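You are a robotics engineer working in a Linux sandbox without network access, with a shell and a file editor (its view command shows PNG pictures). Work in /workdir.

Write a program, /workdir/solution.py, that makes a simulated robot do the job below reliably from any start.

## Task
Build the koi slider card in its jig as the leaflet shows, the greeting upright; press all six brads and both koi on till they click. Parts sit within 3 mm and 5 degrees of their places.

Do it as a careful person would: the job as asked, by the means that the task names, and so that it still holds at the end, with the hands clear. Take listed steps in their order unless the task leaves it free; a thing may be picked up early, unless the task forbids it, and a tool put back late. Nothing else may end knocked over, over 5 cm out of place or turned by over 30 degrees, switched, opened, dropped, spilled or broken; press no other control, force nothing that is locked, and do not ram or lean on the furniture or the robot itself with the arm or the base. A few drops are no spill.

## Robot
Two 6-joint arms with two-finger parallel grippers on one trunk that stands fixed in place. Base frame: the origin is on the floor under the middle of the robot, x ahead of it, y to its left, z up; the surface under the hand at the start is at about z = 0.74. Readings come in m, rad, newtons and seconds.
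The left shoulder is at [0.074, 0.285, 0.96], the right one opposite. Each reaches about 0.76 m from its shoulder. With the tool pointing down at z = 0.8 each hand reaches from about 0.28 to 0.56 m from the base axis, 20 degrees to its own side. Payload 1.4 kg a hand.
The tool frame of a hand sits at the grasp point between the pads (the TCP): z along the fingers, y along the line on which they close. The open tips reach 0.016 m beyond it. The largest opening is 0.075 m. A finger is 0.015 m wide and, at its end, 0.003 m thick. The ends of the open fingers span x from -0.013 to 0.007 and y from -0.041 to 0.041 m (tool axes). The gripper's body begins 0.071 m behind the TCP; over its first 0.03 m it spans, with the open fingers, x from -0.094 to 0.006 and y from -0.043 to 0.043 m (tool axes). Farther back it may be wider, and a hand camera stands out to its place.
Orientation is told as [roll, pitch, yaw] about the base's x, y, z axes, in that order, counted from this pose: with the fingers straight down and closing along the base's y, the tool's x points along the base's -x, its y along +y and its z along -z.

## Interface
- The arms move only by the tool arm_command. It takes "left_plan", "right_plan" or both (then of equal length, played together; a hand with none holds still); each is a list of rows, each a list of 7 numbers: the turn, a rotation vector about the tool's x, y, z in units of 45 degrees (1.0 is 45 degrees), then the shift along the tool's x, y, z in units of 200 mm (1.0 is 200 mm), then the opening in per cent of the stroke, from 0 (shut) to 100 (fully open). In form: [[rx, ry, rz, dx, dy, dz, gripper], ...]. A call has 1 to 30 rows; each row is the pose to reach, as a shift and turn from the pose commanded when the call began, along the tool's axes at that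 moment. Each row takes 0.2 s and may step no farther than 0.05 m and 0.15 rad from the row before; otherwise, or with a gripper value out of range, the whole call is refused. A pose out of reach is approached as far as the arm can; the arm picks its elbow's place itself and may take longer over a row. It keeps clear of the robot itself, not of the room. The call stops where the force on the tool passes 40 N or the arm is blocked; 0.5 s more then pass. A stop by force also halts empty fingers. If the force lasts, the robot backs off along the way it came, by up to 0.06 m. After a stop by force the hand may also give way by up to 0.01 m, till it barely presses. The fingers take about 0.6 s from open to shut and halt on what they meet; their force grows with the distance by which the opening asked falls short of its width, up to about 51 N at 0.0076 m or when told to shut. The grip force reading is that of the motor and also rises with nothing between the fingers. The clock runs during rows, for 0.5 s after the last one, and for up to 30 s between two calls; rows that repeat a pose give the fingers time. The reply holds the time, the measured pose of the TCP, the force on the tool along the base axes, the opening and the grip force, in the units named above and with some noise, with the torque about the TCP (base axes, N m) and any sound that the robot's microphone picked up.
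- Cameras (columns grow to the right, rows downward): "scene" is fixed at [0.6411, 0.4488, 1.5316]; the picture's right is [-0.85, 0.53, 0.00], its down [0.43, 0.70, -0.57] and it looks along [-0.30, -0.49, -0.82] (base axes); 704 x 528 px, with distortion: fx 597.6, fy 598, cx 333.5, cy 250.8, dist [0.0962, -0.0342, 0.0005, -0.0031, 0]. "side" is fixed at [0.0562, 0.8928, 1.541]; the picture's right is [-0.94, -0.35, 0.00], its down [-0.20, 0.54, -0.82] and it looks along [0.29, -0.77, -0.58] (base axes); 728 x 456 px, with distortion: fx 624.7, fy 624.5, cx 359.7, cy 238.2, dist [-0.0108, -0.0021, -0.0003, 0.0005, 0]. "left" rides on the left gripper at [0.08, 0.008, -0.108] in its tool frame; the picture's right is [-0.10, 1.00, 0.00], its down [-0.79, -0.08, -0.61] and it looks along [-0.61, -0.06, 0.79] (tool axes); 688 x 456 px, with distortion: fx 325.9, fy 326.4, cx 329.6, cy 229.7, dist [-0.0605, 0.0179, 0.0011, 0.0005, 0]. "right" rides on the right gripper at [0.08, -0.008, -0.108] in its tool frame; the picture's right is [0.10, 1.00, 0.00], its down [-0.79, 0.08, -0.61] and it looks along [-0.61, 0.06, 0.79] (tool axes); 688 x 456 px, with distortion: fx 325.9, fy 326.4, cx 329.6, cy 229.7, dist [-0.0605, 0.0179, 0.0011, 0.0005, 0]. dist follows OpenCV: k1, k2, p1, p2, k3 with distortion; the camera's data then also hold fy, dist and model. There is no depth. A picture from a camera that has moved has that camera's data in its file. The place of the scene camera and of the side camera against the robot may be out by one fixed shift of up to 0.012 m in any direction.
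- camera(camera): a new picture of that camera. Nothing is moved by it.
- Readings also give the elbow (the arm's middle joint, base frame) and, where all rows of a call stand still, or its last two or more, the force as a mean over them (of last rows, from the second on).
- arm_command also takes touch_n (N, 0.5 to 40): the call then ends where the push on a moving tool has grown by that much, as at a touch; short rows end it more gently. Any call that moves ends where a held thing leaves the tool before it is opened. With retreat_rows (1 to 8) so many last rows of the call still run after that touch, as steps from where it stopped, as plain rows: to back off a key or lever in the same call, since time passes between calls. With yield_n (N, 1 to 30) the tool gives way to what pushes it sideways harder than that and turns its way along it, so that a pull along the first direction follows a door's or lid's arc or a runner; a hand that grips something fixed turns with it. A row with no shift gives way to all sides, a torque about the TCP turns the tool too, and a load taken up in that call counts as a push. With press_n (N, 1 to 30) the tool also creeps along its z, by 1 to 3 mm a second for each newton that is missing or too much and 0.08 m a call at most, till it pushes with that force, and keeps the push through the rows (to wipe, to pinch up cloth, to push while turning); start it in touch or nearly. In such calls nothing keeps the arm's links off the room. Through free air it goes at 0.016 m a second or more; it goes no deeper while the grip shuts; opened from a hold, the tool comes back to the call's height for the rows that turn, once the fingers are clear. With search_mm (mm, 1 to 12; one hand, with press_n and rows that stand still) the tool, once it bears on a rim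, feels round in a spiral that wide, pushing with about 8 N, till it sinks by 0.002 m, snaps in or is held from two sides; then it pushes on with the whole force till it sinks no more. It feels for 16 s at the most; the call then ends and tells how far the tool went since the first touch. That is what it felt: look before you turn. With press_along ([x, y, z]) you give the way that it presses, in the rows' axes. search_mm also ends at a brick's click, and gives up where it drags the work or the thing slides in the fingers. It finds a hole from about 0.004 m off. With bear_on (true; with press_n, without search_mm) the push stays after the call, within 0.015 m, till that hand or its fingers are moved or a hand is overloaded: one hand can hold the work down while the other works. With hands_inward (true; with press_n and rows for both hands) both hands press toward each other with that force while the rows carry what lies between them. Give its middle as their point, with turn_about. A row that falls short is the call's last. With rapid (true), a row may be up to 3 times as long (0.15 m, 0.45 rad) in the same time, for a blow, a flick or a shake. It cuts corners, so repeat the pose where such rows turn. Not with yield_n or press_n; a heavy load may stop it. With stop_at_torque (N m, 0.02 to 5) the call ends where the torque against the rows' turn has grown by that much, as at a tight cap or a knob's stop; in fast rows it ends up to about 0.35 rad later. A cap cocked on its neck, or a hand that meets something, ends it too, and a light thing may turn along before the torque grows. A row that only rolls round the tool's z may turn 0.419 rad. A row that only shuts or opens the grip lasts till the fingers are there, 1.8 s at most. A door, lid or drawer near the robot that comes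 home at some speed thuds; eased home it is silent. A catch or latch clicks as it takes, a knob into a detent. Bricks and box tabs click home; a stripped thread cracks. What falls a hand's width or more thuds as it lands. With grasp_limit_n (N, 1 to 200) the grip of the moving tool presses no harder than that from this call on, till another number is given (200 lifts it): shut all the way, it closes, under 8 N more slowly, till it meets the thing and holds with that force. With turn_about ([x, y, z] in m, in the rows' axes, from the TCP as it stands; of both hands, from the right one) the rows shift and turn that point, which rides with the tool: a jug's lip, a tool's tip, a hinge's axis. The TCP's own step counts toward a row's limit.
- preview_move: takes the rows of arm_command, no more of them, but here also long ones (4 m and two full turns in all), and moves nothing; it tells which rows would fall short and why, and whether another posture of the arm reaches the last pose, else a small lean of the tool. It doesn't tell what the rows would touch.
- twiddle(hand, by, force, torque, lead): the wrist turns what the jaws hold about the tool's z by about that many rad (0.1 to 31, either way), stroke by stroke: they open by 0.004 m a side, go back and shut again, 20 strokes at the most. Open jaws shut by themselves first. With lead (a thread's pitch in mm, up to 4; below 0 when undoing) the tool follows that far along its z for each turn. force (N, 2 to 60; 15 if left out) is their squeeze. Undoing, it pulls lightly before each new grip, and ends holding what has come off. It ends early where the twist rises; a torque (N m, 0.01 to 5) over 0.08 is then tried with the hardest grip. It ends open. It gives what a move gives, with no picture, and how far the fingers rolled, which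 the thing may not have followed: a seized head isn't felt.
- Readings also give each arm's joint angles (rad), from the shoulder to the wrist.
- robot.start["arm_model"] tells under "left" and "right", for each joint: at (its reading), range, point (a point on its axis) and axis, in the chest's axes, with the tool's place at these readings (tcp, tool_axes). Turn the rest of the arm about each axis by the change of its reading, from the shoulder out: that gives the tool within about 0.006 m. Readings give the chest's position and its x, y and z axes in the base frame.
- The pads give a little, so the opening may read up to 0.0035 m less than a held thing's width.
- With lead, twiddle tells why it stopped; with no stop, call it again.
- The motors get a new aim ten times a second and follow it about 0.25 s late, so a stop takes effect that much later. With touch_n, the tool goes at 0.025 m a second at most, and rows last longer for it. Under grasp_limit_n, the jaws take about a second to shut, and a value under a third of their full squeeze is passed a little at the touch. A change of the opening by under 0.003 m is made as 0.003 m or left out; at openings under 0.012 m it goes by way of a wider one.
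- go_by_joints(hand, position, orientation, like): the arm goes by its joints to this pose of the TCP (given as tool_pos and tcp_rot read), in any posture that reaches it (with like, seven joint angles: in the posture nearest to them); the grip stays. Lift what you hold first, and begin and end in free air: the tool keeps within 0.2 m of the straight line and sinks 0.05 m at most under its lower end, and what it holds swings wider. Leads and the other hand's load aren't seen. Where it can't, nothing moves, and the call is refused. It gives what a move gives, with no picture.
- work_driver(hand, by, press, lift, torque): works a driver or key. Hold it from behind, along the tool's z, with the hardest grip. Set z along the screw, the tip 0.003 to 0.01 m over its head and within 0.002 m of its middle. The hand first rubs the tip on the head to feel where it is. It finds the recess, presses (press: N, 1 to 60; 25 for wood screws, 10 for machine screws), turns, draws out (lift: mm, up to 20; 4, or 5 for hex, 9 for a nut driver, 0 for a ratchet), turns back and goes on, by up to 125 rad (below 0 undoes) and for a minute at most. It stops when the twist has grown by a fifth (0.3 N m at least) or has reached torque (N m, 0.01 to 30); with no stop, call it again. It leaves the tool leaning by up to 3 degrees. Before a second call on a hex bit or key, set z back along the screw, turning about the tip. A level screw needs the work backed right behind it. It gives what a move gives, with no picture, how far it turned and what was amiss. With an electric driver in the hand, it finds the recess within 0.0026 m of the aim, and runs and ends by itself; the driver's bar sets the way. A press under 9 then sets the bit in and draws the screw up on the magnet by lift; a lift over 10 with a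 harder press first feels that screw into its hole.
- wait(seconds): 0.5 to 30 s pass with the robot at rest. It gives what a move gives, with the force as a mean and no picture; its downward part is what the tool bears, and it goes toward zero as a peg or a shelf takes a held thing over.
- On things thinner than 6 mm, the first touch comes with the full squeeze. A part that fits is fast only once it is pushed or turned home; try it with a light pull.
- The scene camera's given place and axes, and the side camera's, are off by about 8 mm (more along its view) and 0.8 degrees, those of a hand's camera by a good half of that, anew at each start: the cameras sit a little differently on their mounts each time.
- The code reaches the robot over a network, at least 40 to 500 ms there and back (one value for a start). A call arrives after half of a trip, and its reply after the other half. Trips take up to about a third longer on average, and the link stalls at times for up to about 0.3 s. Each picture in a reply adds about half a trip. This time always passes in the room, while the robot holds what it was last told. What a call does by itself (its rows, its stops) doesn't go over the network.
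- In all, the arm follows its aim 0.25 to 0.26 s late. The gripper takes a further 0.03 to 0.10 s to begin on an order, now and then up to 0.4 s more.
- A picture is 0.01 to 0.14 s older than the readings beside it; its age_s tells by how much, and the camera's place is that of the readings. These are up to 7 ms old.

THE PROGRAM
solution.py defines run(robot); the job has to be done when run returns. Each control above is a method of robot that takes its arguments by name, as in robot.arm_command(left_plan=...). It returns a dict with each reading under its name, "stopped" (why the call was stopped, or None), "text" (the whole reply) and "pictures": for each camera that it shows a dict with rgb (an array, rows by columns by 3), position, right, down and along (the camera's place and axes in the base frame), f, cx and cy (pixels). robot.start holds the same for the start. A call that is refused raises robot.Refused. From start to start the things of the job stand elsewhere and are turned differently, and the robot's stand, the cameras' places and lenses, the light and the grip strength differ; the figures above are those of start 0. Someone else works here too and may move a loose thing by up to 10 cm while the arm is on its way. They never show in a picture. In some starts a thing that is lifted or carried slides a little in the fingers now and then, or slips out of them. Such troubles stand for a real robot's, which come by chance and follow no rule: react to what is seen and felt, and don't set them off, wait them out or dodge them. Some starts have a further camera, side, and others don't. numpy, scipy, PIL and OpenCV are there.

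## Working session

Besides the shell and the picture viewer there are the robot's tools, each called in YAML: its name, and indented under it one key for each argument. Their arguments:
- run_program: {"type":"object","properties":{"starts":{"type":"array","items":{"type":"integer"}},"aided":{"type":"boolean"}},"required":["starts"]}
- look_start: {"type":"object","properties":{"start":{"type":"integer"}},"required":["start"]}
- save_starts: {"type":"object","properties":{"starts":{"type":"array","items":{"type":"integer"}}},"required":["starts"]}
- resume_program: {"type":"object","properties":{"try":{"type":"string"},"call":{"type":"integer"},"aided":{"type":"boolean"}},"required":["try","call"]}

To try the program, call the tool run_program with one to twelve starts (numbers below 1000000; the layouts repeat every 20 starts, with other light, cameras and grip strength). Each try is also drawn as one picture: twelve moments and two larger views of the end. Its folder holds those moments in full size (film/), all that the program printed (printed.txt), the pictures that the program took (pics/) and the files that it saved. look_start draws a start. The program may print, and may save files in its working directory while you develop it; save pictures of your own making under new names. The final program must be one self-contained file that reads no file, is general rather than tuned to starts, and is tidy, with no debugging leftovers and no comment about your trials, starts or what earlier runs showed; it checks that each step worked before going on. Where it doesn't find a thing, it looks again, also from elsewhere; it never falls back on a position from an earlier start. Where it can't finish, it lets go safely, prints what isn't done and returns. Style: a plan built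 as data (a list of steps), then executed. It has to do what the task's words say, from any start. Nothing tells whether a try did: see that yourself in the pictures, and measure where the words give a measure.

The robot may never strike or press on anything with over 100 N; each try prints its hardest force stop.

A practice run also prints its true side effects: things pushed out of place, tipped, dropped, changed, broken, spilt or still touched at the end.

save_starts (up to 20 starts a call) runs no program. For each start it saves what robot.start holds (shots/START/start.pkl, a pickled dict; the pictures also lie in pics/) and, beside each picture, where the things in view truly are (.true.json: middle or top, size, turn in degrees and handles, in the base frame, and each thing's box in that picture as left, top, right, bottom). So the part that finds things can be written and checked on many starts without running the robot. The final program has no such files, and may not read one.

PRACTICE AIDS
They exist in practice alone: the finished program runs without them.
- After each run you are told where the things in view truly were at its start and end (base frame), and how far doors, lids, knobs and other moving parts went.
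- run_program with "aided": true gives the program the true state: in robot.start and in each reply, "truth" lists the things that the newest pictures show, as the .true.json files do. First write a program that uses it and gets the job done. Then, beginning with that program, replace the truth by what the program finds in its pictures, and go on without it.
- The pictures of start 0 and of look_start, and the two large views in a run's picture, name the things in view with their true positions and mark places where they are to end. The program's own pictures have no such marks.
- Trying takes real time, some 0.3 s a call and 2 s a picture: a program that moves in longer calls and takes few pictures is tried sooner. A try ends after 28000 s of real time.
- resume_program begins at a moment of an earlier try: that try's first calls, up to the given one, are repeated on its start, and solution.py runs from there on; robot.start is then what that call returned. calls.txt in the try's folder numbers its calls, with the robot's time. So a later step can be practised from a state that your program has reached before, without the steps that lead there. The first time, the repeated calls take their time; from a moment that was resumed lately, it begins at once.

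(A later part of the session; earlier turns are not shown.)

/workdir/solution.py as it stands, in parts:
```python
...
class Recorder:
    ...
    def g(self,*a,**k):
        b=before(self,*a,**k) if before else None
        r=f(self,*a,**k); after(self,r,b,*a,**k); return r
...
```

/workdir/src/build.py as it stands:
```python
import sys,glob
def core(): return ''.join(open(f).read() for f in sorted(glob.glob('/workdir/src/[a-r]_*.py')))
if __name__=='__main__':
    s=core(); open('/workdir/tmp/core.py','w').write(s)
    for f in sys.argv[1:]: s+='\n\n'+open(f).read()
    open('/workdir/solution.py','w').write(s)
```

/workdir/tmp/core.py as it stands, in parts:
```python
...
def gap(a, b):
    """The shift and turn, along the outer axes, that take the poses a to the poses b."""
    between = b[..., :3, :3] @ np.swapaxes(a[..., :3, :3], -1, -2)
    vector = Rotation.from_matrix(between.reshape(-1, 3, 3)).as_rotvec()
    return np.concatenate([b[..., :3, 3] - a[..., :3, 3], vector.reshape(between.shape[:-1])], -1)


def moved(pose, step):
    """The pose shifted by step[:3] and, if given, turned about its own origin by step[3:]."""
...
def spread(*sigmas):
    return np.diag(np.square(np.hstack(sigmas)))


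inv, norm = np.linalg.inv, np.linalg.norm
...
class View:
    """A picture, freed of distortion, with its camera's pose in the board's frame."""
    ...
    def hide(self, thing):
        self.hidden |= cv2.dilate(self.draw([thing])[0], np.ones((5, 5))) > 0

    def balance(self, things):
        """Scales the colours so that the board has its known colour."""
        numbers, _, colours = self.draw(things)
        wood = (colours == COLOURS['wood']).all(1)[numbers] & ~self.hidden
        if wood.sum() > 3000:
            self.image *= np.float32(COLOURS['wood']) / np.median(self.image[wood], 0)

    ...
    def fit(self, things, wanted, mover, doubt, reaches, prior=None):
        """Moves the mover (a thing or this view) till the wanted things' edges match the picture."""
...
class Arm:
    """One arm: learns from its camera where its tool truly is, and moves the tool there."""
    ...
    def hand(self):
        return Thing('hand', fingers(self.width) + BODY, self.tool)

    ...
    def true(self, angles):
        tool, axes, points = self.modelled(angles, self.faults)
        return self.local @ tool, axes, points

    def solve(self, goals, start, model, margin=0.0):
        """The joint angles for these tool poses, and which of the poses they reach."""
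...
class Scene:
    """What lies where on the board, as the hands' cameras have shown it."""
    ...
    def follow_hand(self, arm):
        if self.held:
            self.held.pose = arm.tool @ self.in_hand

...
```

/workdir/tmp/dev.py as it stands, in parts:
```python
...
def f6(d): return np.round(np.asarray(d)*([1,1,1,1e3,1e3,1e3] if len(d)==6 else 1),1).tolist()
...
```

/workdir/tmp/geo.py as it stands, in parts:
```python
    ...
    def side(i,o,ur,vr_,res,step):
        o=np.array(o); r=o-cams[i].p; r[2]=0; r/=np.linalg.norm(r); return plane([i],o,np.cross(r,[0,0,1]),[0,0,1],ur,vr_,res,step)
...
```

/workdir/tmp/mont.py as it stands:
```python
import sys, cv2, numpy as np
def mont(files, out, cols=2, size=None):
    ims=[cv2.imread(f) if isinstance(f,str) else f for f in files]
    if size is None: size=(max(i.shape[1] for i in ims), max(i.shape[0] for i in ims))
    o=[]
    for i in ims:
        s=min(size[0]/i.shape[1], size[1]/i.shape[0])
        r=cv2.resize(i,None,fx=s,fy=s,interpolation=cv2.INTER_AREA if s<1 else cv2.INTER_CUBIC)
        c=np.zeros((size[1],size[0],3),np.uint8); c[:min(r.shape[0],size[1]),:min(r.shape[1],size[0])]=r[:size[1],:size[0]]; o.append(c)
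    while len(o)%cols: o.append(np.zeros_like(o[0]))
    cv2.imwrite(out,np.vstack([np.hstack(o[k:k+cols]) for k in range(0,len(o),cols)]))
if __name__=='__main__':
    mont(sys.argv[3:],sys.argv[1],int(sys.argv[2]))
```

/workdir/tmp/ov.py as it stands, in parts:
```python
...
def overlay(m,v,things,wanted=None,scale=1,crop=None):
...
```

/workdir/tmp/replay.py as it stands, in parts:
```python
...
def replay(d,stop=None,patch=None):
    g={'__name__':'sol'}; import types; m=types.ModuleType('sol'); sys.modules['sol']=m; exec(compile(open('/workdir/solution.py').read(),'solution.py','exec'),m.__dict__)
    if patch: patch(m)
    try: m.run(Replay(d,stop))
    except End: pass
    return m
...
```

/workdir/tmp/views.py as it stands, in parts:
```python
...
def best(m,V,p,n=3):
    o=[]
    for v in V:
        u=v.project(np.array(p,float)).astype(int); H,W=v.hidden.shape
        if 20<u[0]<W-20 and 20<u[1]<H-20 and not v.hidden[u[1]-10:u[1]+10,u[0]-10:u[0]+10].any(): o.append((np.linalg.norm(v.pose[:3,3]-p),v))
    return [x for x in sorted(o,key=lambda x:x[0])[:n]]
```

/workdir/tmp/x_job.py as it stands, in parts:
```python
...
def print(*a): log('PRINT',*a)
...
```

```bash
cd /workdir/tmp; python3 - <<'E'
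import pickle,numpy as np
np.set_printoptions(precision=1,suppress=True,linewidth=170)
st,calls=pickle.load(open('../runs/012_start0/rec.pkl','rb'))
r=calls[260][2]; print(r['text'],r['taken'],r['pictures'])
out=[]
last=None
for i,(n,k,r) in enumerate(calls):
    if n=='camera':
        s=k['camera']; p=calls[i-1][2]; pic=r['pictures'][s]
        from scipy.spatial.transform import Rotation as R
        Rm=R.from_euler('xyz',p[s+'_tcp_rot']).as_matrix()@np.diag([-1,1,-1]); e=Rm.T@(np.array(pic['position'])-p[s+'_tool_pos'])*1000
        d=e-(80,8 if s=='left' else -8,-108)
        if np.linalg.norm(d)>0.7: print(i+1,s,d,'age',pic.get('age_s'),'rows',len(calls[i-1][1].get(s+'_plan',[])))
for i in (259,369,512,544): print(calls[i][2]['text'][:200].replace('\n',' | ')); print(np.array(calls[i][1]['left_plan'])[-3:,:6]*[45,45,45,200,200,200])
E
```

```text
taken  {'left': {'position': array([0.5, 0.1, 0.9]), 'right': array([ 1. , -0.1,  0.1]), 'down': array([-0.1, -0.5,  0.9]), 'along': array([-0.1, -0.9, -0.5]), 'f': 325.9, 'cx': 329.6, 'cy': 229.7, 'fy': 326.4, 'dist': array([-0.1,  0. ,  0. ,  0. ,  0. ]), 'model': 'radial', 'age_s': 0.049}}
5 left [-1.   0.   0.2] age 0.031 rows 9
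7 left [-1.5  0.6  0.1] age 0.028 rows 3
9 left [-0.7 -0.  -0.2] age 0.049 rows 4
11 left [-0.1 -1.2 -0.4] age 0.024 rows 14
13 left [-0.6 -0.9  0.3] age 0.043 rows 3
15 left [-0.1 -0.9 -0.4] age 0.024 rows 5
17 left [1.  1.2 0.2] age 0.048 rows 27
19 left [-0.9  0.4 -0.4] age 0.042 rows 5
21 left [-0.4  0.6 -0. ] age 0.052 rows 7
23 left [-0.7  0.3 -0.4] age 0.033 rows 8
32 right [-0.4 -0.6 -0.3] age 0.042 rows 4
34 right [-1.7  0.  -0.4] age 0.048 rows 14
36 right [-1.4  0.5  0.5] age 0.047 rows 5
38 right [-1.  -0.1 -0.2] age 0.024 rows 5
40 right [ 0.3 -1.  -2.4] age 0.032 rows 30
42 right [ 0.9  0.2 -0.4] age 0.038 rows 5
46 right [-0.5 -0.5  0.1] age 0.039 rows 8
48 right [-0.9  0.2  0.3] age 0.055 rows 14
51 right [-2.1 -0.2 -0.3] age 0.048 rows 2
57 right [ 0.3 -0.2 -0.8] age 0.035 rows 1
61 right [-0.8  0.5 -0.2] age 0.054 rows 8
66 right [-0.7 -0.1 -0.1] age 0.031 rows 1
82 right [-1.2  0.   0.2] age 0.037 rows 2
86 right [-1.2 -0.   0.3] age 0.044 rows 1
89 right [ 0.8  0.2 -0.2] age 0.039 rows 27
104 right [0.5 0.6 0.4] age 0.056 rows 8
114 right [ 0.8  0.2 -0.2] age 0.045 rows 1
131 right [0.1 0.9 0.4] age 0.028 rows 1
134 right [ 0.7  0.3 -0.4] age 0.049 rows 8
136 right [ 0.9 -0.1 -1. ] age 0.036 rows 3
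142 right [ 0.9  0.4 -0. ] age 0.052 rows 1
183 right [ 0.4 -0.5  0.3] age 0.043 rows 1
194 right [-0.9 -0.2 -0.2] age 0.036 rows 1
200 right [-0.8 -0.3  0.1] age 0.026 rows 2
204 right [-0.8 -0.4 -0.1] age 0.037 rows 1
207 right [-0.4 -0.6 -0.1] age 0.03 rows 12
211 right [-0.  -0.9 -0.2] age 0.054 rows 1
224 right [-0.7 -0.4  0.1] age 0.029 rows 7
232 right [-0.6 -0.5  0.1] age 0.029 rows 1
239 right [-0.8 -0.6  0. ] age 0.032 rows 2
243 right [-0.8 -0.4 -0.1] age 0.05 rows 1
247 left [-0.9  0.6  0. ] age 0.055 rows 14
251 left [-0.2  0.7 -0.2] age 0.033 rows 1
257 left [-0.1  0.8  0.2] age 0.033 rows 1
261 left [-0.1 -2.1  2.3] age 0.049 rows 8
269 left [-0.   0.7 -0.5] age 0.049 rows 2
291 left [-0.2  0.8 -0.4] age 0.038 rows 9
295 left [-0.   0.8  0. ] age 0.056 rows 1
301 left [-0.2  0.8 -0.3] age 0.043 rows 1
308 left [ 0.2  0.7 -0.4] age 0.051 rows 2
324 left [ 0.   0.7 -0.2] age 0.028 rows 1
327 left [-0.6  0.6  0.3] age 0.05 rows 7
330 left [-0.2  0.7 -0.6] age 0.049 rows 1
340 left [-0.5  0.8 -0.3] age 0.023 rows 1
350 left [-0.4  0.7 -0.3] age 0.047 rows 1
365 left [-0.1  0.9 -0.3] age 0.041 rows 2
369 left [ 0.3  0.7 -0. ] age 0.028 rows 1
371 left [-1.2  0.3  0.1] age 0.056 rows 9
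374 left [-1.3 -0.1 -0.1] age 0.041 rows 11
376 left [-0.8  0.5  0.6] age 0.049 rows 4
378 left [-1.1 -0.2 -0.7] age 0.054 rows 4
380 left [-0.3 -1.4 -0.1] age 0.053 rows 14
382 left [-0.2 -1.   0.3] age 0.039 rows 3
384 left [-1.2 -1.6 -0.3] age 0.025 rows 5
388 left [ 0.8  1.1 -0.3] age 0.048 rows 5
390 left [-0.8  0.7 -0.2] age 0.053 rows 7
392 left [-1.1  0.2 -0.7] age 0.03 rows 8
397 right [-0.3 -0.7  0.3] age 0.055 rows 11
401 right [-0.  -1.1  0. ] age 0.034 rows 4
403 right [-0.7  0.  -0. ] age 0.027 rows 14
405 right [-1.  -0.   0.1] age 0.034 rows 5
407 right [-1.2  0.1 -0.2] age 0.034 rows 5
409 right [-0.5  0.7  1.1] age 0.052 rows 30
413 right [ 1.5 -1.  -0. ] age 0.041 rows 7
435 right [-0.1 -1.1 -0.2] age 0.039 rows 1
445 right [-0.  -0.7  0.1] age 0.033 rows 2
449 right [ 0.4 -0.6 -0.4] age 0.048 rows 1
452 right [-0.9 -0.4  0.2] age 0.036 rows 15
456 right [-0.9 -0.2 -0. ] age 0.028 rows 1
462 right [-1.1 -0.3  0.1] age 0.024 rows 1
472 right [-1.1 -0.3  0. ] age 0.054 rows 1
488 right [-1.   0.2 -0.3] age 0.039 rows 2
492 right [-0.8 -0.4 -0.1] age 0.023 rows 1
496 left [ 0.   1.1 -0.2] age 0.049 rows 14
514 left [ 1.3 -0.9  1.5] age 0.044 rows 9
521 left [-0.4  0.6 -0.4] age 0.054 rows 2
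539 left [-0.2  0.8  0.1] age 0.028 rows 2
546 left [-1.1 -0.2  0.5] age 0.045 rows 20
time: 321.1 | left_tool_pos: [0.5286, 0.002, 0.801] | left_tcp_rot: [0.03, -0.401, -1.591] | left_force: [-7.7, 4.5, -0.1] | left_moment: [-0.04, -0.04, -0.01] | left_width: 0.041 | left_grasp_force: 30.1 | left_jo
[[   0.4   -1.1    0.4 -170.3   72.1   68.5]
 [   0.5   -1.2    0.4 -201.4   68.9   80.3]
 [   0.6   -1.4    0.4 -231.9   61.3   91.8]]
time: 434.7 | left_tool_pos: [0.322, -0.2562, 0.8179] | left_tcp_rot: [-0.045, -0.602, -1.042] | left_force: [0.2, -1.4, 0.5] | left_moment: [-0.01, -0.01, -0.04] | left_width: 0.075 | left_grasp_force: 0.0 | left_
[[  -5.4  -25.8  -25.2 -187.9 -100.6    1.7]
 [  -6.8  -29.3  -28.1 -213.5 -122.5    1.7]
 [  -6.9  -29.6  -28.4 -216.  -124.8    1.7]]
time: 618.0 | left_tool_pos: [0.4416, -0.038, 0.8042] | left_tcp_rot: [0.026, -0.072, -1.574] | left_force: [-4.9, 5.6, -0.4] | left_moment: [-0.01, -0.02, -0.08] | left_width: 0.0191 | left_grasp_force: 30.1 | lef
[[   0.3   -0.8    0.1 -185.9  124.3    7.8]
 [   0.5   -0.9    0.1 -220.1  125.9    8.7]
 [   0.6   -1.     0.1 -249.2  118.9    9.3]]
time: 652.6 | left_tool_pos: [0.3143, -0.1474, 0.8073] | left_tcp_rot: [-0.061, 0.206, 0.504] | left_force: [3.7, -4.2, -0.1] | left_moment: [0.05, 0.01, -0.02] | left_width: 0.075 | left_grasp_force: 0.0 | left_jo
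[[   9.3    6.2 -107.7  -99.5 -124.6   -0.1]
 [  10.5    6.2 -115.1 -106.5 -128.8   -0.5]
 [  11.2    6.2 -119.4 -110.5 -131.1   -0.7]]
```

```bash
cd /workdir/tmp; python3 - <<'E'
import pickle,numpy as np
np.set_printoptions(precision=1,suppress=True,linewidth=170)
st,calls=pickle.load(open('../runs/012_start0/rec.pkl','rb'))
for rng,key in ((range(256,270),'mint'),(range(510,522),'banner')):
  for i in rng:
    n,k,r=calls[i]
    t=[t for t in r.get('truth',[]) if key in t['name']]
    tt=(np.array(t[0]['centre'])*1000,t[0]['tilt'],t[0]['yaw']) if t else None
    if n=='camera': print(i+1,'cam',np.array(r['pictures']['left']['position'])*1000,tt)
    else: print(i+1,r['time'],np.array(r['left_tool_pos'])*1000,np.degrees(r['left_tcp_rot']),np.degrees(r['left_joint angles']),tt)
E
```

```text
257 cam [478.3 364.5 845.8] (array([472., 190., 761.]), 0, -90.0)
258 318.0 [469.6 250.6 781.3] [  2.5 -21.8 -91. ] [  4.   39.4   0.   97.5  39.1  68.4 -85.7] (array([469., 190., 767.]), 1, -90.0)
259 318.8 [467.3 250.5 796.7] [  2.2 -21.8 -90.9] [  4.1  37.4   0.   97.   42.   68.4 -85.7] (array([466., 190., 782.]), 1, -90.0)
260 321.1 [528.6   2.  801. ] [  1.7 -23.  -91.2] [ 30.5  70.9   0.   33.5  62.3  70.9 -58.1] (array([520., -50., 776.]), 2, -90.0)
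261 cam [533.6 116.8 867.2] (array([520., -50., 776.]), 2, -90.0)
262 322.8 [527.3   0.2 793. ] [  1.5 -23.  -91.4] [ 30.7  71.2   0.   34.8  60.9  70.9 -58.1] (array([525., -53., 775.]), 1, -90.0)
263 323.8 [528.4  -0.  790.6] [  1.8 -23.2 -91.3] [ 30.7  71.1   0.   35.5  59.8  70.9 -58. ] (array([526., -53., 772.]), 1, -90.0)
264 324.9 [532.9  -0.2 798.2] [  2.7 -23.6 -91.4] [ 30.5  71.1   0.   33.9  60.6  70.9 -58. ] (array([530., -55., 781.]), 0, -90.0)
265 325.9 [527.9   3.  788.6] [  1.6 -23.1 -91. ] [ 30.4  70.6   0.   36.9  59.2  70.9 -58. ] (array([525., -52., 771.]), 1, -90.0)
266 327.1 [533.2  -0.  800.7] [  2.8 -23.7 -91.5] [ 30.4  70.9   0.   33.8  60.7  70.9 -58.1] (array([530., -55., 784.]), 1, -90.0)
267 328.3 [530.2   2.4 790.1] [  2.  -23.  -91.5] [ 30.4  71.5   0.   35.   60.2  71.  -58.4] (array([527., -52., 772.]), 1, -90.0)
268 329.3 [530.7   1.1 794.3] [  2.2 -23.  -91.7] [ 30.5  71.4   0.   34.   61.   71.1 -58.4] (array([528., -53., 777.]), 0, -90.0)
269 cam [538.7 117.  863.2] (array([528., -53., 777.]), 0, -90.0)
270 331.1 [533.   -0.5 793.7] [  2.7 -23.3 -91.8] [ 30.5  71.8   0.   33.6  60.4  71.1 -58.4] (array([530., -54., 776.]), 0, -90.0)
511 614.6 [321.4 213.  780.9] [  1.4  -2.6 -89.9] [ 25.7  20.2   0.  130.7  26.8  88.3 -64.2] (array([324., 191., 769.]), 0, -90.0)
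512 615.6 [319.7 213.6 795.2] [  1.1  -2.4 -89.9] [ 25.7  17.6   0.  130.   30.4  88.3 -64.2] (array([322., 191., 783.]), 1, -90.0)
513 618.0 [441.6 -38.  804.2] [  1.5  -4.1 -90.2] [ 44.5  72.1   0.   30.4  73.6  88.1 -45.6] (array([435., -49., 779.]), 2, -90.0)
514 cam [446.2  50.7 904.7] (array([434., -48., 778.]), 2, -90.0)
515 619.2 [439.9 -36.6 801.9] [  1.   -3.7 -90.2] [ 44.5  72.4   0.   30.3  74.   88.1 -45.6] (array([441., -55., 788.]), 0, -90.0)
516 620.4 [440.1 -36.3 794.3] [  0.7  -3.4 -90.1] [ 44.4  73.3   0.   30.2  73.6  88.1 -45.6] (array([440., -54., 780.]), 0, -90.0)
517 621.4 [439.9 -34.6 789.9] [  0.5  -3.2 -89.9] [ 44.3  73.5   0.   31.   72.9  88.  -45.5] (array([440., -53., 775.]), 1, -90.0)
518 622.5 [440.8 -35.2 790.2] [  0.8  -3.5 -89.9] [ 44.3  73.    0.   31.8  72.2  88.1 -45.5] (array([441., -54., 776.]), 0, -90.0)
519 623.3 [442.5 -38.2 796.1] [  1.4  -4.2 -90. ] [ 44.4  72.7   0.   30.9  72.4  88.  -45.5] (array([443., -57., 782.]), 1, -90.0)
520 624.3 [440.4 -35.9 791.6] [  0.7  -3.6 -89.9] [ 44.3  73.2   0.   31.   72.8  87.9 -45.5] (array([441., -54., 778.]), 0, -90.0)
521 cam [447.5  50.4 894.9] (array([441., -54., 774.]), 4, -90.0)
522 625.9 [441.1 -36.1 786. ] [  1.   -3.8 -89.9] [ 44.3  72.7   0.   33.2  70.7  88.  -45.5] (array([442., -55., 768.]), 3, -90.0)
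```

```bash
cd /workdir/tmp; cat > t4.py <<'E'
from ov import *
res=[]
def patch(m):
    ol=m.Scene.look
    def look(self,arm):
        n=m.REC.n+1
        if n in (261,371,514,546):
            op=arm.picture
            def pic():
                v=op(); import copy
                w=copy.copy(v); w.image=v.image.copy(); w.hidden=v.hidden.copy(); w.hide(arm.hand()); self.follow_hand(arm); exp=w.pose
                q=arm.angles; best=None
                for j in range(6):
                  for d in np.radians([-8,-6,-4,-2,2,4,6,8]):
                    dq=np.zeros(6); dq[j]=d
                    w.pose=arm.true((q+dq)[None])[0][0]@arm.eye; w.balance(self.things)
                    th=[t for t in self.things if t is not self.held]
                    f=w.fit(th,th,w,m.spread([10]*3,[0.04]*3),(15,9,5,3))
                    if best is None or f.support*f.seen>best.support*best.seen: best=f
                tool=best.pose@m.inv(arm.eye); a,_=arm.solve(tool[None],q,arm.true)
                print(n,best.seen,'%.2f'%best.support,m.f6(m.gap(arm.tool,tool)),'q',np.degrees(q),'dq',np.degrees(a[0]-q))
                w.pose=best.pose; res.append(overlay(m,w,self.things))
                return v
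            arm.picture=pic
            try: return ol(self,arm)
            finally: del arm.picture
        return ol(self,arm)
    m.Scene.look=look
m=replay('../runs/012_start0',547,patch); mont(res,'m1.png',2)
st,calls=pickle.load(open('../runs/012_start0/rec.pkl','rb'))
for i in (368,370,373,543,545,547):
    n,k,r=calls[i-1]
    if n!='camera': print(i,r['time'],np.degrees(r['left_joint angles']),np.array(r['left_elbow'])*1000,r['left_force'])
E
python3 t4.py
```

```text
261 845 0.47 [-8.8, 3.7, -7.2, 9.3, 23.4, -5.2] q [ 30.53  70.91  33.57  62.22  71.02 -58.05] dq [ 0.07 -1.65  4.82 -1.67 -0.28 -0.2 ]
371 502 0.83 [7.8, -16.0, 28.0, -83.6, -35.9, -5.3] q [64.54 67.2  41.48 36.74 90.17  3.98] dq [-0.15 -1.97 -0.55 -2.8  -0.34 -0.22]
514 719 0.65 [-8.6, 8.3, -10.2, 37.0, 36.9, -4.8] q [ 44.45  71.98  30.57  73.5   88.09 -45.61] dq [ 0.06  0.34  2.05  0.67  0.01 -0.26]
546 501 0.81 [12.2, -11.9, 17.5, -50.8, -39.4, -0.6] q [51.71 65.24 46.69 66.5  77.8  81.11] dq [-0.29  0.09 -4.26  0.46 -0.   -0.27]
368 431.1 [ 44.    73.91   0.    26.81  75.29  87.38 -45.38] [ 257.1  110.1 1032.8] [-2.4, 1.7, 0.9]
370 434.7 [64.52 67.32  0.   41.31 36.78 90.18  4.01] [ 173.    61.9 1062.1] [0.2, -1.4, 0.5]
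373 440.1 [31.23 39.08  0.   61.19 76.72 88.12 30.83] [ 218.9  203.  1165. ] [-0.4, 1.1, -0.5]
545 652.6 [51.68 65.2   0.   46.7  66.52 77.81 81.07] [ 221.1   95.9 1071. ] [3.7, -4.2, -0.1]
547 659.2 [ 65.37  53.51   0.    69.67  63.08  91.5  -24.01] [ 157.    89.1 1116.9] [1.8, -4.7, -1.4]
```

```bash
cd /workdir; head -3 runs/012_start0/calls.txt | cut -c1-200; sed -n 258,262p runs/012_start0/calls.txt | cut -c1-200; python3 - <<'E'
import pickle,numpy as np
st,calls=pickle.load(open('runs/012_start0/rec.pkl','rb'))
plan=np.round(calls[259][1]['left_plan'],5).tolist()
open('solution.py','w').write('''
import numpy as np
np.set_printoptions(precision=1,suppress=True,linewidth=170)
PLAN=%r
def run(robot):
    L=[]
    def show(r):
        t=[t for t in r.get('truth',[]) if 'mint' in t['name']]
        tt=(np.array(t[0]['centre'])*1000,t[0]['tilt']) if t else None
        if 'left_tool_pos' in r: L.append(f"{r['time']} {np.array(r['left_tool_pos'])*1000} {np.degrees(r['left_joint angles'])} {tt} {r['left_force']}")
        else: L.append(f"cam {np.array(r['pictures']['left']['position'])*1000} {tt}")
    show(robot.arm_command(left_plan=PLAN))
    for i in range(8): show(robot.camera(camera='left'))
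    for i in range(4): show(robot.wait(seconds=0.5))
    for i in range(3): show(robot.arm_command(left_plan=[[0,0,0,0,0,0,0]]))
    print('\\n'.join(L))
'''%plan)
E
```

```text
1 3.7 s arm_command
2 5.9 s arm_command
3 6.7 s arm_command
258 318.0 s arm_command
259 318.8 s arm_command
260 321.1 s arm_command
261 321.2 s camera
262 322.8 s arm_command
```

resume_program:
  try: "012_start0"
  call: 259
  aided: true

```text
start 0: the program ran to its end; ended at 330 s after 16 calls; force stops 0; side effects: sc mint is still touched; picture: runs/013_start0/film.png
truly, at the start (base frame, m): black spacer strip middle [0.559, -0.3, 0.761], turned -90.0 degrees; black spacer strip middle [0.511, -0.3, 0.761], turned -90.0 degrees; black spacer strip middle [0.463, -0.3, 0.761], turned -90.0 degrees; mint green inked band middle [0.472, 0.19, 0.76], turned -90.0 degrees; teal inked band middle [0.397, 0.19, 0.76], turned -90.0 degrees; blue inked band middle [0.547, 0.19, 0.76], turned -90.0 degrees; greeting banner middle [0.327, 0.19, 0.76], turned -90.0 degrees; lily pad middle [0.327, -0.245, 0.76], turned -90.0 degrees; white slider middle [0.383, -0.036, 0.755], turned -130.0 degrees; lily pad middle [0.327, -0.345, 0.76], turned -90.0 degrees; white slider middle [0.382, 0.015, 0.755], turned 57.0 degrees; orange koi middle [0.397, -0.242, 0.761], turned -90.0 degrees; orange koi middle [0.397, -0.342, 0.761], turned -90.0 degrees; gold brad middle [0.39, -0.174, 0.754], turned -125.0 degrees; gold brad middle [0.598, 0.039, 0.745], turned -145.0 degrees; gold brad middle [0.313, -0.137, 0.754], turned -117.0 degrees
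truly, at the end (base frame, m): black spacer strip middle [0.442, -0.056, 0.754], turned -90.0 degrees; black spacer strip middle [0.531, -0.056, 0.754], turned -90.0 degrees; black spacer strip middle [0.486, -0.056, 0.754], turned -90.0 degrees; mint green inked band middle [0.521, -0.051, 0.777], turned -90.0 degrees; teal inked band middle [0.397, 0.19, 0.76], turned -90.0 degrees; blue inked band middle [0.547, 0.19, 0.76], turned -90.0 degrees; greeting banner middle [0.327, 0.19, 0.76], turned -90.0 degrees; lily pad middle [0.327, -0.245, 0.76], turned -90.0 degrees; white slider middle [0.508, -0.056, 0.758], turned 110.0 degrees; lily pad middle [0.327, -0.345, 0.76], turned -90.0 degrees; white slider middle [0.464, -0.056, 0.758], turned 12.0 degrees; orange koi middle [0.397, -0.243, 0.761], turned -90.0 degrees; orange koi middle [0.397, -0.343, 0.761], turned -90.0 degrees; gold brad middle [0.39, -0.174, 0.754], turned -125.0 degrees; gold brad middle [0.598, 0.039, 0.745], turned -145.0 degrees; gold brad middle [0.313, -0.137, 0.754], turned -117.0 degrees
321.1 [525.3   1.3 797.5] [ 30.7  71.1   0.   34.   62.4  70.8 -58.3] (array([520., -50., 776.]), 2) [7.0, -3.4, -1.1]
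cam [533.4 118.4 864.1] (array([520., -50., 776.]), 2)
cam [533.3 118.5 863.9] (array([520., -50., 776.]), 2)
cam [533.3 118.5 863.8] (array([520., -50., 776.]), 2)
cam [533.3 118.5 863.9] (array([520., -50., 776.]), 2)
cam [533.3 118.5 863.9] (array([520., -50., 776.]), 2)
cam [533.4 118.5 863.9] (array([521., -50., 776.]), 2)
cam [533.4 118.5 863.9] (array([521., -50., 776.]), 2)
cam [533.4 118.4 863.9] (array([521., -50., 776.]), 2)
323.8 [524.    3.4 794.8] [ 30.6  71.1   0.   34.4  62.4  70.9 -58.3] (array([521., -50., 776.]), 2) [-3.4, 1.8, -1.1]
324.9 [524.1   3.4 794.9] [ 30.6  71.1   0.   34.4  62.4  70.9 -58.3] (array([521., -50., 776.]), 2) [-3.4, 1.6, -1.3]
326.1 [524.2   3.3 795.1] [ 30.6  71.1   0.   34.4  62.4  70.9 -58.3] (array([521., -51., 776.]), 2) [-3.1, 2.3, -1.9]
327.2 [524.3   3.3 795.2] [ 30.6  71.1   0.   34.3  62.4  70.9 -58.3] (array([521., -51., 777.]), 2) [-2.8, 1.9, -1.2]
328.0 [524.3   3.2 795.3] [ 30.6  71.1   0.   34.3  62.4  70.9 -58.3] (array([521., -51., 777.]), 2) [-4.1, 1.5, -0.4]
328.9 [524.    3.2 795.4] [ 30.6  71.1   0.   34.3  62.4  70.9 -58.3] (array([521., -51., 777.]), 2) [-3.5, 2.1, -0.4]
329.7 [524.    3.2 795.5] [ 30.6  71.1   0.   34.3  62.4  70.9 -58.3] (array([521., -51., 777.]), 2) [-2.3, 1.8, -1.5]
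```

```bash
cd /workdir; python3 - <<'E'
import pickle,numpy as np
st,calls=pickle.load(open('runs/012_start0/rec.pkl','rb'))
plan=np.round(calls[369][1]['left_plan'],5).tolist()
open('solution.py','w').write('''
import numpy as np,cv2
np.set_printoptions(precision=1,suppress=True,linewidth=170)
PLAN=%r
def run(robot):
    L=[]
    def show(r):
        if 'left_tool_pos' in r: L.append(f"{r['time']} {np.array(r['left_tool_pos'])*1000} {np.degrees(r['left_joint angles'])} {r['left_force']}")
        else:
            im=r['pictures']['left']['rgb'].astype(int); g=(im[...,1]>im[...,0]+35)&(im[...,1]>im[...,2]+35)
            n,l,s,c=cv2.connectedComponentsWithStats(g.astype(np.uint8)); k=1+s[1:,4].argmax()
            L.append(f"cam {np.array(r['pictures']['left']['position'])*1000} {c[k]}")
    show(robot.arm_command(left_plan=PLAN))
    for i in range(3): show(robot.camera(camera='left'))
    for i in range(2): show(robot.wait(seconds=0.5)); show(robot.camera(camera='left'))
    for d in (0,0.005,-0.005,-0.005,0.005,0.05,-0.05): show(robot.arm_command(left_plan=[[0,0,0,0,0,d,100]])); show(robot.camera(camera='left'))
    print('\\n'.join(L))
'''%plan)
E
```

```text
(no output)
```

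resume_program:
  try: "012_start0"
  call: 369

```text
start 0: the program ran to its end; ended at 445 s after 22 calls; force stops 0; side effects: none; picture: runs/014_start0/film.png
truly, at the start (base frame, m): black spacer strip middle [0.559, -0.3, 0.761], turned -90.0 degrees; black spacer strip middle [0.511, -0.3, 0.761], turned -90.0 degrees; black spacer strip middle [0.463, -0.3, 0.761], turned -90.0 degrees; mint green inked band middle [0.472, 0.19, 0.76], turned -90.0 degrees; teal inked band middle [0.397, 0.19, 0.76], turned -90.0 degrees; blue inked band middle [0.547, 0.19, 0.76], turned -90.0 degrees; greeting banner middle [0.327, 0.19, 0.76], turned -90.0 degrees; lily pad middle [0.327, -0.245, 0.76], turned -90.0 degrees; white slider middle [0.383, -0.036, 0.755], turned -130.0 degrees; lily pad middle [0.327, -0.345, 0.76], turned -90.0 degrees; white slider middle [0.382, 0.015, 0.755], turned 57.0 degrees; orange koi middle [0.397, -0.242, 0.761], turned -90.0 degrees; orange koi middle [0.397, -0.342, 0.761], turned -90.0 degrees; gold brad middle [0.39, -0.174, 0.754], turned -125.0 degrees; gold brad middle [0.598, 0.039, 0.745], turned -145.0 degrees; gold brad middle [0.313, -0.137, 0.754], turned -117.0 degrees
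truly, at the end (base frame, m): black spacer strip middle [0.442, -0.056, 0.754], turned -90.0 degrees; black spacer strip middle [0.532, -0.055, 0.754], turned -90.0 degrees; black spacer strip middle [0.486, -0.056, 0.754], turned -90.0 degrees; mint green inked band middle [0.532, -0.056, 0.757], turned -90.0 degrees; teal inked band middle [0.487, -0.055, 0.757], turned -90.0 degrees; blue inked band middle [0.443, -0.056, 0.757], turned -90.0 degrees; greeting banner middle [0.327, 0.19, 0.76], turned -90.0 degrees; lily pad middle [0.327, -0.245, 0.76], turned -90.0 degrees; white slider middle [0.508, -0.056, 0.758], turned 111.0 degrees; lily pad middle [0.327, -0.345, 0.76], turned -90.0 degrees; white slider middle [0.464, -0.056, 0.758], turned 12.0 degrees; orange koi middle [0.397, -0.243, 0.761], turned -90.0 degrees; orange koi middle [0.397, -0.343, 0.761], turned -90.0 degrees; gold brad middle [0.39, -0.174, 0.754], turned -125.0 degrees; gold brad middle [0.598, 0.039, 0.745], turned -145.0 degrees; gold brad middle [0.313, -0.137, 0.754], turned -117.0 degrees
434.3 [ 321.6 -253.5  813.9] [64.5 67.2  0.  42.2 36.7 90.1  4.1] [3.4, -8.3, -0.6]
cam [ 269.9 -140.9  861.2] [324.1  73.9]
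cam [ 269.6 -140.5  860.6] [325.6  96.2]
cam [ 269.7 -140.6  860.8] [325.7 114.2]
436.2 [ 321.1 -254.4  814.2] [64.5 67.2  0.  42.  36.7 90.1  4.1] [2.6, -3.6, 0.4]
cam [ 268.9 -139.1  859.1] [328.8 128.6]
437.5 [ 321.1 -254.3  814.1] [64.5 67.2  0.  42.  36.7 90.1  4.1] [2.0, -3.6, 0.6]
cam [ 268.9 -139.   859. ] [328.5 128.7]
438.6 [ 321.1 -254.2  814.1] [64.5 67.2  0.  42.1 36.7 90.1  4.1] [2.0, -4.4, 0.9]
cam [ 268.9 -139.   859. ] [328.  129.6]
439.6 [ 321.1 -254.1  813.9] [64.5 67.2  0.  42.1 36.6 90.1  4.1] [1.8, -3.4, -0.4]
cam [ 268.9 -138.9  858.9] [328.3 130. ]
440.6 [ 321.1 -254.1  813.9] [64.5 67.2  0.  42.1 36.6 90.1  4.1] [0.4, -3.7, -1.1]
cam [ 268.9 -138.9  858.9] [327.6 131.7]
441.6 [ 319.3 -252.1  812.1] [64.6 66.8  0.  43.2 36.4 90.2  4.2] [4.1, -8.8, -0.7]
cam [ 267.5 -136.7  857.6] [329.8 137.3]
442.7 [ 319.6 -251.9  811.6] [64.6 66.9  0.  43.2 36.3 90.2  4.2] [-0.7, 1.1, 0.3]
cam [ 267.9 -136.7  857.5] [331.1 133.3]
443.7 [ 323.1 -259.4  810.2] [64.6 69.   0.  39.8 36.6 90.2  4.2] [-3.0, 6.3, 0.9]
cam [ 271.4 -143.5  853.8] [329.1 126.3]
444.7 [ 319.4 -250.3  807.3] [64.5 67.1  0.  43.5 36.3 90.1  4.1] [3.4, -7.9, -0.3]
cam [ 267.5 -135.5  853.9] [330.8 142.6]
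```

```bash
cd /workdir/src; python3 build.py ../tmp/dev.py ../tmp/x_job.py; cd ../tmp; cat > t5.py <<'E'
from ov import *
import pickle
rows=[]
def patch(m):
    op=m.Arm.play
    def play(self,poses,**k):
        op(self,poses,**k)
        q=self.angles; qc=self.solve(self.command[None],q,self.nominal)[0][0]
        rows.append((m.REC.n,self.side,len(poses),qc,q,m.gap(self.command,self.reading),self.reply[self.side+'_force'],self.reply['time']))
    m.Arm.play=play
m=replay('../runs/'+sys.argv[1],None,patch); pickle.dump(rows,open('rows.pkl','wb'))
E
python3 t5.py 012_start0; python3 - <<'E'
import pickle,numpy as np
np.set_printoptions(precision=2,suppress=True,linewidth=170,sign=' ',floatmode='fixed')
rows=pickle.load(open('/workdir/tmp/rows.pkl','rb'))
last=None
for n,s,k,qc,q,g,F,t in rows:
    if 258<=n<=284 or 60<=n<=81: print(n,s[0],k,'dcmd',np.degrees(qc-last)[:4],'read-cmd',np.degrees(q-qc)[:4],'xyz',np.round(g[:3],1),F)
    last=qc
E
```

```text
60 r 8 dcmd [ 28.24  17.99 -35.23  16.09] read-cmd [-0.05 -0.17 -0.44  0.48] xyz [ 0.40 -0.20  3.40] [4.9, 2.1, -1.4]
62 r 2 dcmd [-0.01  0.44 -0.05 -0.57] read-cmd [-0.07  0.65 -1.87  1.37] xyz [ 0.60 -0.20  2.50] [-1.4, -1.3, 0.1]
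63 r 2 dcmd [ 0.06 -0.20  1.22 -1.11] read-cmd [-0.12  0.36 -0.91  0.71] xyz [ 0.20 -0.60  1.00] [1.3, 0.3, 0.6]
64 r 1 dcmd [ 0.06  0.13  0.01 -0.20] read-cmd [ 0.02  0.07 -0.14  0.23] xyz [-0.50 -0.30 -0.10] [7.5, 2.4, -0.3]
65 r 1 dcmd [-0.06  0.17 -0.58  0.37] read-cmd [-0.03  0.09 -0.27  0.34] xyz [-0.10 -0.50  0.30] [-0.1, -0.6, -0.9]
67 r 3 dcmd [ 0.03  0.13  0.22 -0.45] read-cmd [-0.02  0.33 -1.06  0.80] xyz [ 0.60 -0.30  1.70] [0.5, 0.5, -0.1]
68 r 3 dcmd [ 0.01 -0.08  0.83 -0.72] read-cmd [-0.02  0.33 -1.26  0.96] xyz [ 0.90 -0.40  2.50] [0.0, -0.3, -0.3]
69 r 2 dcmd [ 0.01 -0.00  0.44 -0.41] read-cmd [ 0.00  0.11 -0.48  0.50] xyz [ 0.00 -0.80  1.00] [-0.6, 0.4, -0.1]
70 r 2 dcmd [-0.01  0.19 -0.56  0.33] read-cmd [ 0.08 -0.38  1.10 -0.68] xyz [-1.20 -0.30 -1.60] [-6.6, -4.1, 0.5]
71 r 3 dcmd [-0.07  0.39 -1.25  0.89] read-cmd [-0.03 -0.39  0.65 -0.34] xyz [-0.10 -0.70  0.50] [-0.9, -0.5, 0.2]
72 r 2 dcmd [ 0.05  0.04  0.12 -0.08] read-cmd [-0.08 -0.56  0.80 -0.49] xyz [ 0.50 -0.90  1.40] [-0.2, 0.5, 0.4]
73 r 2 dcmd [ 0.05  0.10  0.00  0.03] read-cmd [-0.09 -0.65  1.10 -0.73] xyz [ 0.40 -0.90  0.90] [0.5, 0.7, -0.4]
74 r 2 dcmd [ 0.00  0.12  0.25 -0.37] read-cmd [ 0.01 -0.81  1.43 -0.68] xyz [-1.10 -0.80  0.70] [-8.3, -3.5, 0.2]
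75 r 2 dcmd [ 0.00  0.11  0.23 -0.34] read-cmd [-0.12 -0.69  0.71 -0.27] xyz [ 0.60 -1.40  2.80] [6.2, 3.0, -0.9]
76 r 2 dcmd [ 0.00  0.12  0.22 -0.34] read-cmd [-0.07 -0.71  0.67 -0.14] xyz [ 0.20 -1.00  3.20] [-1.5, -1.1, 0.1]
77 r 2 dcmd [ 0.00  0.12  0.21 -0.33] read-cmd [-0.06 -0.46  0.23 -0.06] xyz [ 0.80 -0.40  3.00] [1.1, -0.3, -1.0]
78 r 2 dcmd [ 0.00  0.13  0.20 -0.33] read-cmd [-0.01 -0.63  0.32 -0.08] xyz [ 0.90  0.00  4.10] [-0.2, -1.1, 0.9]
79 r 2 dcmd [ 0.00  0.13  0.19 -0.32] read-cmd [-0.03 -0.62  0.52 -0.15] xyz [ 0.40 -0.60  3.00] [-2.0, -0.2, 0.1]
80 r 2 dcmd [ 0.00  0.13  0.19 -0.33] read-cmd [-0.00 -0.43  0.26  0.08] xyz [-0.10 -0.30  2.50] [-2.6, -0.8, 0.4]
81 r 2 dcmd [ 0.00  0.15  0.16 -0.31] read-cmd [ 0.01 -0.50  0.21  0.11] xyz [ 0.30 -0.10  3.40] [-1.6, 0.1, -0.1]
258 l 3 dcmd [ 0.09 -1.34 -0.48  1.76] read-cmd [-0.10  0.35  0.22 -0.12] xyz [-1.90  0.40 -3.10] [1.0, 0.3, -1.2]
259 l 1 dcmd [-0.05 -1.81 -0.70  3.15] read-cmd [-0.02  0.21  0.23 -0.29] xyz [-0.70 -0.00 -2.20] [2.9, -0.8, -1.6]
260 l 8 dcmd [ 26.46  33.91 -63.81  20.23] read-cmd [-0.03 -0.24  0.68 -0.33] xyz [-0.60  0.90 -1.00] [-7.7, 4.5, -0.1]
262 l 4 dcmd [ 0.03 -0.33  2.38 -2.21] read-cmd [ 0.12  0.58 -0.87  0.76] xyz [-1.60 -0.70 -1.50] [-6.3, 3.3, -0.4]
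263 l 2 dcmd [-0.13  0.10 -0.02 -0.42] read-cmd [ 0.21  0.29  0.13  0.01] xyz [-2.60 -1.30 -3.30] [8.7, -3.8, -1.2]
264 l 2 dcmd [-0.11  0.06 -0.58  0.40] read-cmd [ 0.12  0.05 -0.52  0.09] xyz [ 0.60 -2.10  2.20] [-2.0, 1.9, 0.0]
265 l 2 dcmd [ 0.02 -0.31  1.26 -0.61] read-cmd [ 0.07 -0.08  1.10 -0.61] xyz [-2.60  0.20 -4.40] [2.5, -1.7, 0.2]
266 l 3 dcmd [ 0.05  0.64 -2.04  1.17] read-cmd [-0.00 -0.56  0.26 -0.31] xyz [ 1.00 -1.40  4.20] [-3.4, 2.1, 0.8]
267 l 3 dcmd [ 0.05 -0.21  1.45 -0.85] read-cmd [-0.03  0.28 -0.20  0.06] xyz [-0.00  0.30 -1.60] [6.7, -3.8, -1.1]
268 l 2 dcmd [ 0.07 -0.12 -0.29  0.20] read-cmd [ 0.01  0.63 -1.32  0.90] xyz [ 0.40 -0.00  0.20] [-6.9, 3.4, -0.2]
270 l 4 dcmd [ 0.07  1.19 -2.04  0.43] read-cmd [-0.05 -0.37  0.57 -0.19] xyz [-0.30  0.30  0.80] [-2.2, 1.9, -0.8]
271 l 3 dcmd [ 0.02  0.29  0.07 -0.40] read-cmd [-0.00  0.15 -0.78  0.43] xyz [ 0.80 -0.90  2.20] [-5.0, 3.7, 0.9]
272 l 3 dcmd [-0.03 -0.30  1.15 -0.73] read-cmd [-0.02  0.62 -0.67  0.09] xyz [ 0.30 -0.80 -2.50] [3.1, -2.4, 0.5]
273 l 3 dcmd [-0.00 -0.22 -0.21  0.37] read-cmd [-0.04  0.70 -0.62  0.31] xyz [-0.90 -0.10 -3.50] [-1.1, 1.0, -1.1]
274 l 2 dcmd [ 0.01  0.02 -0.37  0.15] read-cmd [ 0.02  0.27 -0.05  0.09] xyz [-1.10  0.10 -2.30] [7.8, -4.5, -1.0]
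275 l 1 dcmd [-0.02  0.12 -0.13 -0.06] read-cmd [ 0.01  0.11 -0.36  0.22] xyz [ 0.20 -0.30  0.70] [-5.9, 3.1, 0.6]
276 l 3 dcmd [-0.00 -0.08  0.62 -0.40] read-cmd [ 0.01  0.23  0.19 -0.27] xyz [-0.40  0.00 -2.90] [4.3, -0.9, 0.7]
277 l 2 dcmd [-0.00  0.09 -0.59  0.47] read-cmd [ 0.04  0.30  0.26 -0.21] xyz [-1.10  0.30 -4.00] [-0.5, 1.0, -0.9]
278 l 2 dcmd [-0.02  0.08 -0.42  0.24] read-cmd [ 0.06  0.16 -0.32  0.20] xyz [-0.10 -0.20 -0.10] [-1.0, 0.9, 0.0]
279 l 3 dcmd [-0.02 -0.14  0.79 -0.56] read-cmd [ 0.14  0.01  0.53 -0.25] xyz [-1.60  0.10 -2.60] [5.3, -4.1, -1.2]
280 l 3 dcmd [-0.05  0.41 -0.25 -0.22] read-cmd [ 0.07  0.01 -0.44  0.32] xyz [ 0.40 -0.30  1.80] [0.3, -0.7, 0.7]
281 l 2 dcmd [ 0.00  0.07  0.31 -0.38] read-cmd [ 0.12  0.04 -0.48  0.40] xyz [ 0.00 -0.50  1.70] [-0.9, 0.6, 1.0]
282 l 2 dcmd [ 0.00  0.08  0.29 -0.37] read-cmd [ 0.12  0.16 -0.17  0.38] xyz [-1.40  0.50 -1.00] [2.4, -1.5, -0.7]
283 l 2 dcmd [ 0.00  0.08  0.29 -0.38] read-cmd [ 0.11  0.12  0.18 -0.04] xyz [-1.20  0.20 -2.10] [3.3, -2.3, -0.3]
284 l 2 dcmd [ 0.00  0.09  0.27 -0.36] read-cmd [ 0.09  0.25  0.21  0.02] xyz [-1.70  0.80 -3.50] [1.1, -0.7, -0.7]
```

```bash
cd /workdir/tmp; cat > t6.py <<'E'
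from ov import *
rows=[]
def patch(m):
    ot=m.Arm.travel
    def travel(self,goal):
        q0=self.angles; n=m.REC.n; ot(self,goal); q1=self.angles
        plan=np.array(m.REC.calls[-1][1][self.side+'_plan']); d=np.linalg.norm(np.diff(plan[-4:,3:6],axis=0),axis=1)*200
        rows.append((m.REC.n,self.side[0],len(plan),np.degrees(q0[:4]).round(),np.degrees(q1[:4]).round(),d.round()))
    m.Arm.travel=travel
m=replay('../runs/'+sys.argv[1],None,patch)
import re
cams={int(l.split()[0]):l for l in m.LOG if ' cam ' in l}
for r in rows:
    c=cams.get(r[0]+1); e=eval(re.search(r'model err (\[.*?\])',c).group(1)) if c else None
    if r[4][2]<60 or e is None or np.linalg.norm(e[:3])>2.5: print(*r,e and e[:3])
E
python3 t6.py 012_start0
```

```text
1 l 9 [47. 23. 81. 76.] [ -1. -13. 113.  79.] [35. 33. 31.] None
2 r 8 [14. 10. 98. 72.] [-33.  -3. 106.  78.] [32. 34. 14.] None
4 l 9 [ -1. -12. 114.  79.] [31. 37. 65. 78.] [34. 34. 23.] [5.0, -15.3, -0.8]
6 l 3 [31. 37. 65. 78.] [ 23.  10. 108.  50.] [34. 31.] [-1.5, -0.7, -6.0]
18 l 5 [40. 49. 63. 77.] [39. 59. 51. 55.] [31. 31. 28.] [-2.2, 0.1, 0.6]
25 l 9 [17. 54. 62. 84.] [ -7. -15. 115.  77.] [33. 32. 14.] None
27 r 12 [-33.  -4. 106.  78.] [22. 40. 60. 80.] [32. 33. 34.] [1.2, -18.1, 0.6]
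29 r 5 [22. 40. 60. 80.] [  3.   8. 109.  54.] [35. 35. 35.] [1.1, -1.3, 5.4]
31 r 4 [  3.   8. 109.  54.] [-5. 44. 71. 81.] [23. 22. 13.] [5.7, 0.3, 2.4]
33 r 14 [-5. 44. 71. 81.] [-8. 30. 85. 67.] [5. 5. 2.] [-1.1, -3.6, 0.4]
39 r 30 [18. 48. 78. 51.] [32. 52. 59. 82.] [10.  4.  3.] [3.6, 0.0, 1.2]
41 r 5 [32. 52. 59. 82.] [31. 58. 54. 61.] [27. 28. 26.] [-1.1, -2.0, -0.6]
43 r 7 [31. 58. 54. 61.] [ 35.  33. 100.  49.] [27. 28. 19.] [-1.7, -1.4, -1.8]
60 r 8 [-5. 52. 73. 58.] [23. 70. 37. 75.] [35. 32. 13.] [-1.2, -0.4, -1.0]
103 r 8 [ 7. 42. 91. 50.] [34. 72. 32. 78.] [35. 35. 16.] [-1.8, -1.0, -0.2]
133 r 8 [34. 71. 35. 76.] [ 6. 65. 47. 70.] [35. 35. 22.] [0.4, 0.5, -0.2]
186 r 20 [40. 53. 69. 60.] [24. 66. 44. 73.] [ 9.  9. 10.] [-0.6, 1.5, 0.4]
206 r 12 [24. 66. 45. 71.] [41. 59. 59. 64.] [11. 10.  4.] [0.7, -1.3, -0.0]
223 r 7 [41. 59. 57. 66.] [27. 59. 57. 66.] [18. 18.  3.] [-0.3, 0.4, 0.1]
245 r 16 [26. 58. 47. 78.] [-27.  -4. 107.  80.] [32. 31.  5.] None
260 l 8 [ 4. 37. 97. 42.] [31. 71. 34. 62.] [33. 33. 33.] None
304 l 9 [ 10.  25. 118.  34.] [36. 64. 45. 61.] [34. 33. 16.] [0.4, 0.8, -0.1]
326 l 7 [36. 65. 45. 62.] [14. 60. 57. 61.] [34. 34. 25.] [-1.1, 0.3, -0.5]
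343 l 9 [14. 60. 56. 62.] [44. 75. 26. 76.] [32. 32. 14.] [-2.2, 1.7, -0.4]
370 l 9 [44. 74. 26. 76.] [65. 67. 41. 37.] [33. 34.  3.] None
387 l 5 [40. 49. 62. 77.] [39. 60. 49. 56.] [31. 31. 28.] [1.4, 0.1, 0.4]
394 l 9 [17. 54. 62. 84.] [ -7. -15. 116.  77.] [33. 32. 14.] None
408 r 30 [18. 48. 78. 50.] [32. 52. 60. 82.] [11.  4.  3.] [-3.3, -2.0, -1.6]
410 r 5 [32. 52. 60. 82.] [31. 59. 52. 62.] [27. 28. 26.] [0.9, -0.3, 0.5]
429 r 11 [ 11.   4. 152.  -3.] [36. 59. 59. 35.] [32. 34. 18.] [0.9, -0.3, 1.2]
465 r 10 [-16.  21. 126.  37.] [15. 64. 47. 70.] [35. 34. 23.] [-0.1, -0.0, 0.2]
494 r 15 [15. 62. 39. 80.] [-27.  -4. 106.  80.] [33. 31. 20.] None
513 l 9 [ 26.  18. 130.  30.] [44. 72. 31. 73.] [33. 34. 30.] None
545 l 20 [44. 76. 23. 79.] [52. 65. 47. 66.] [9. 8. 5.] None
549 l 12 [65. 54. 70. 63.] [64. 74. 29. 72.] [13. 12.  5.] [-0.9, -0.6, 0.6]
```

```bash
cd /workdir/tmp; ls ../runs/014_start0/pics | head -30 | tr '\n' ' '; cat ../runs/014_start0/calls.txt | tail -24 | head -10 | tr '\n' ';'; cat > t7.py <<'E'
from ov import *
import json,copy
m=replay('../runs/012_start0',370); S=m.S; arm=S.arms[0]
exp=arm.tool; q=arm.angles
guess=m.moved(exp,np.array([7.8,-16,28,-.0836,-.0359,-.0053]))@arm.eye
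for f in sorted(glob.glob('../runs/014_start0/pics/*_left.png'))[:8]:
    if '/000_' in f: continue
    j=json.load(open(f[:-4]+'.json')); j=j.get('camera',j) if isinstance(j.get('camera'),dict) else j; j['rgb']=cv2.imread(f)[...,::-1].copy()
    v=m.View(j); v.pose=exp@arm.eye; v.hide(arm.hand()); best=None
    for s in np.linspace(-0.3,1.3,9):
        v.pose=m.moved(exp,s*np.array([7.8,-16,28,-.0836,-.0359,-.0053]))@arm.eye; v.balance(S.things)
        fit=v.fit(S.things,S.things,v,m.spread([10]*3,[0.04]*3),(15,9,5,3))
        if best is None or fit.support*fit.seen>best.support*best.seen: best=fit
    tool=best.pose@m.inv(arm.eye); a,_=arm.solve(tool[None],q,arm.true)
    print(f[-12:],j.get('age_s'),best.seen,'%.2f'%best.support,m.f6(m.gap(exp,tool)),np.degrees(a[0]-q))
E
python3 t7.py
```

```text
412_left.json 412_left.png 414_left.json 414_left.png 415_left.json 415_left.png 416_left.json 416_left.png 419_left.json 419_left.png 421_left.json 421_left.png 423_left.json 423_left.png 425_left.json 425_left.png 427_left.json 427_left.png 429_left.json 429_left.png 431_left.json 431_left.png 433_left.json 433_left.png 435_left.json 435_left.png 368 431.6 s arm_command;369 431.8 s camera;370 434.3 s arm_command;371 434.6 s camera;372 434.8 s camera;373 435.0 s camera;374 436.2 s wait;375 436.3 s camera;376 437.5 s wait;377 437.6 s camera;412_left.png 0.027 483 0.04 [1.9, 2.0, -4.5, 14.5, 18.0, 17.1] [-0.36  2.08 -3.49  2.66 -0.2   0.82]
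414_left.png 0.033 516 0.81 [5.6, -11.1, 17.7, -60.4, -23.7, -3.2] [-0.15 -1.51  0.29 -2.56 -0.34 -0.11]
415_left.png 0.033 533 0.79 [3.3, -6.5, 10.2, -41.6, -13.7, -3.5] [-0.15 -1.5   1.49 -2.54 -0.41 -0.11]
416_left.png 0.056 535 0.75 [1.9, -3.3, 4.5, -25.5, -7.1, -2.8] [-0.13 -1.12  1.69 -2.1  -0.35 -0.09]
419_left.png 0.05 487 0.79 [-0.3, 1.3, -2.2, -7.6, 2.2, -4.3] [-0.14 -1.08  2.75 -2.03 -0.45 -0.18]
421_left.png 0.055 494 0.80 [-0.2, 1.3, -2.3, -7.1, 2.1, -4.0] [-0.13 -1.02  2.65 -1.96 -0.42 -0.17]
423_left.png 0.026 489 0.79 [-0.4, 1.5, -2.3, -7.0, 2.4, -4.4] [-0.14 -1.1   2.8  -2.02 -0.45 -0.18]
425_left.png 0.025 478 0.78 [-0.2, 1.4, -2.4, -6.7, 2.1, -4.1] [-0.14 -1.03  2.69 -1.97 -0.42 -0.18]
```

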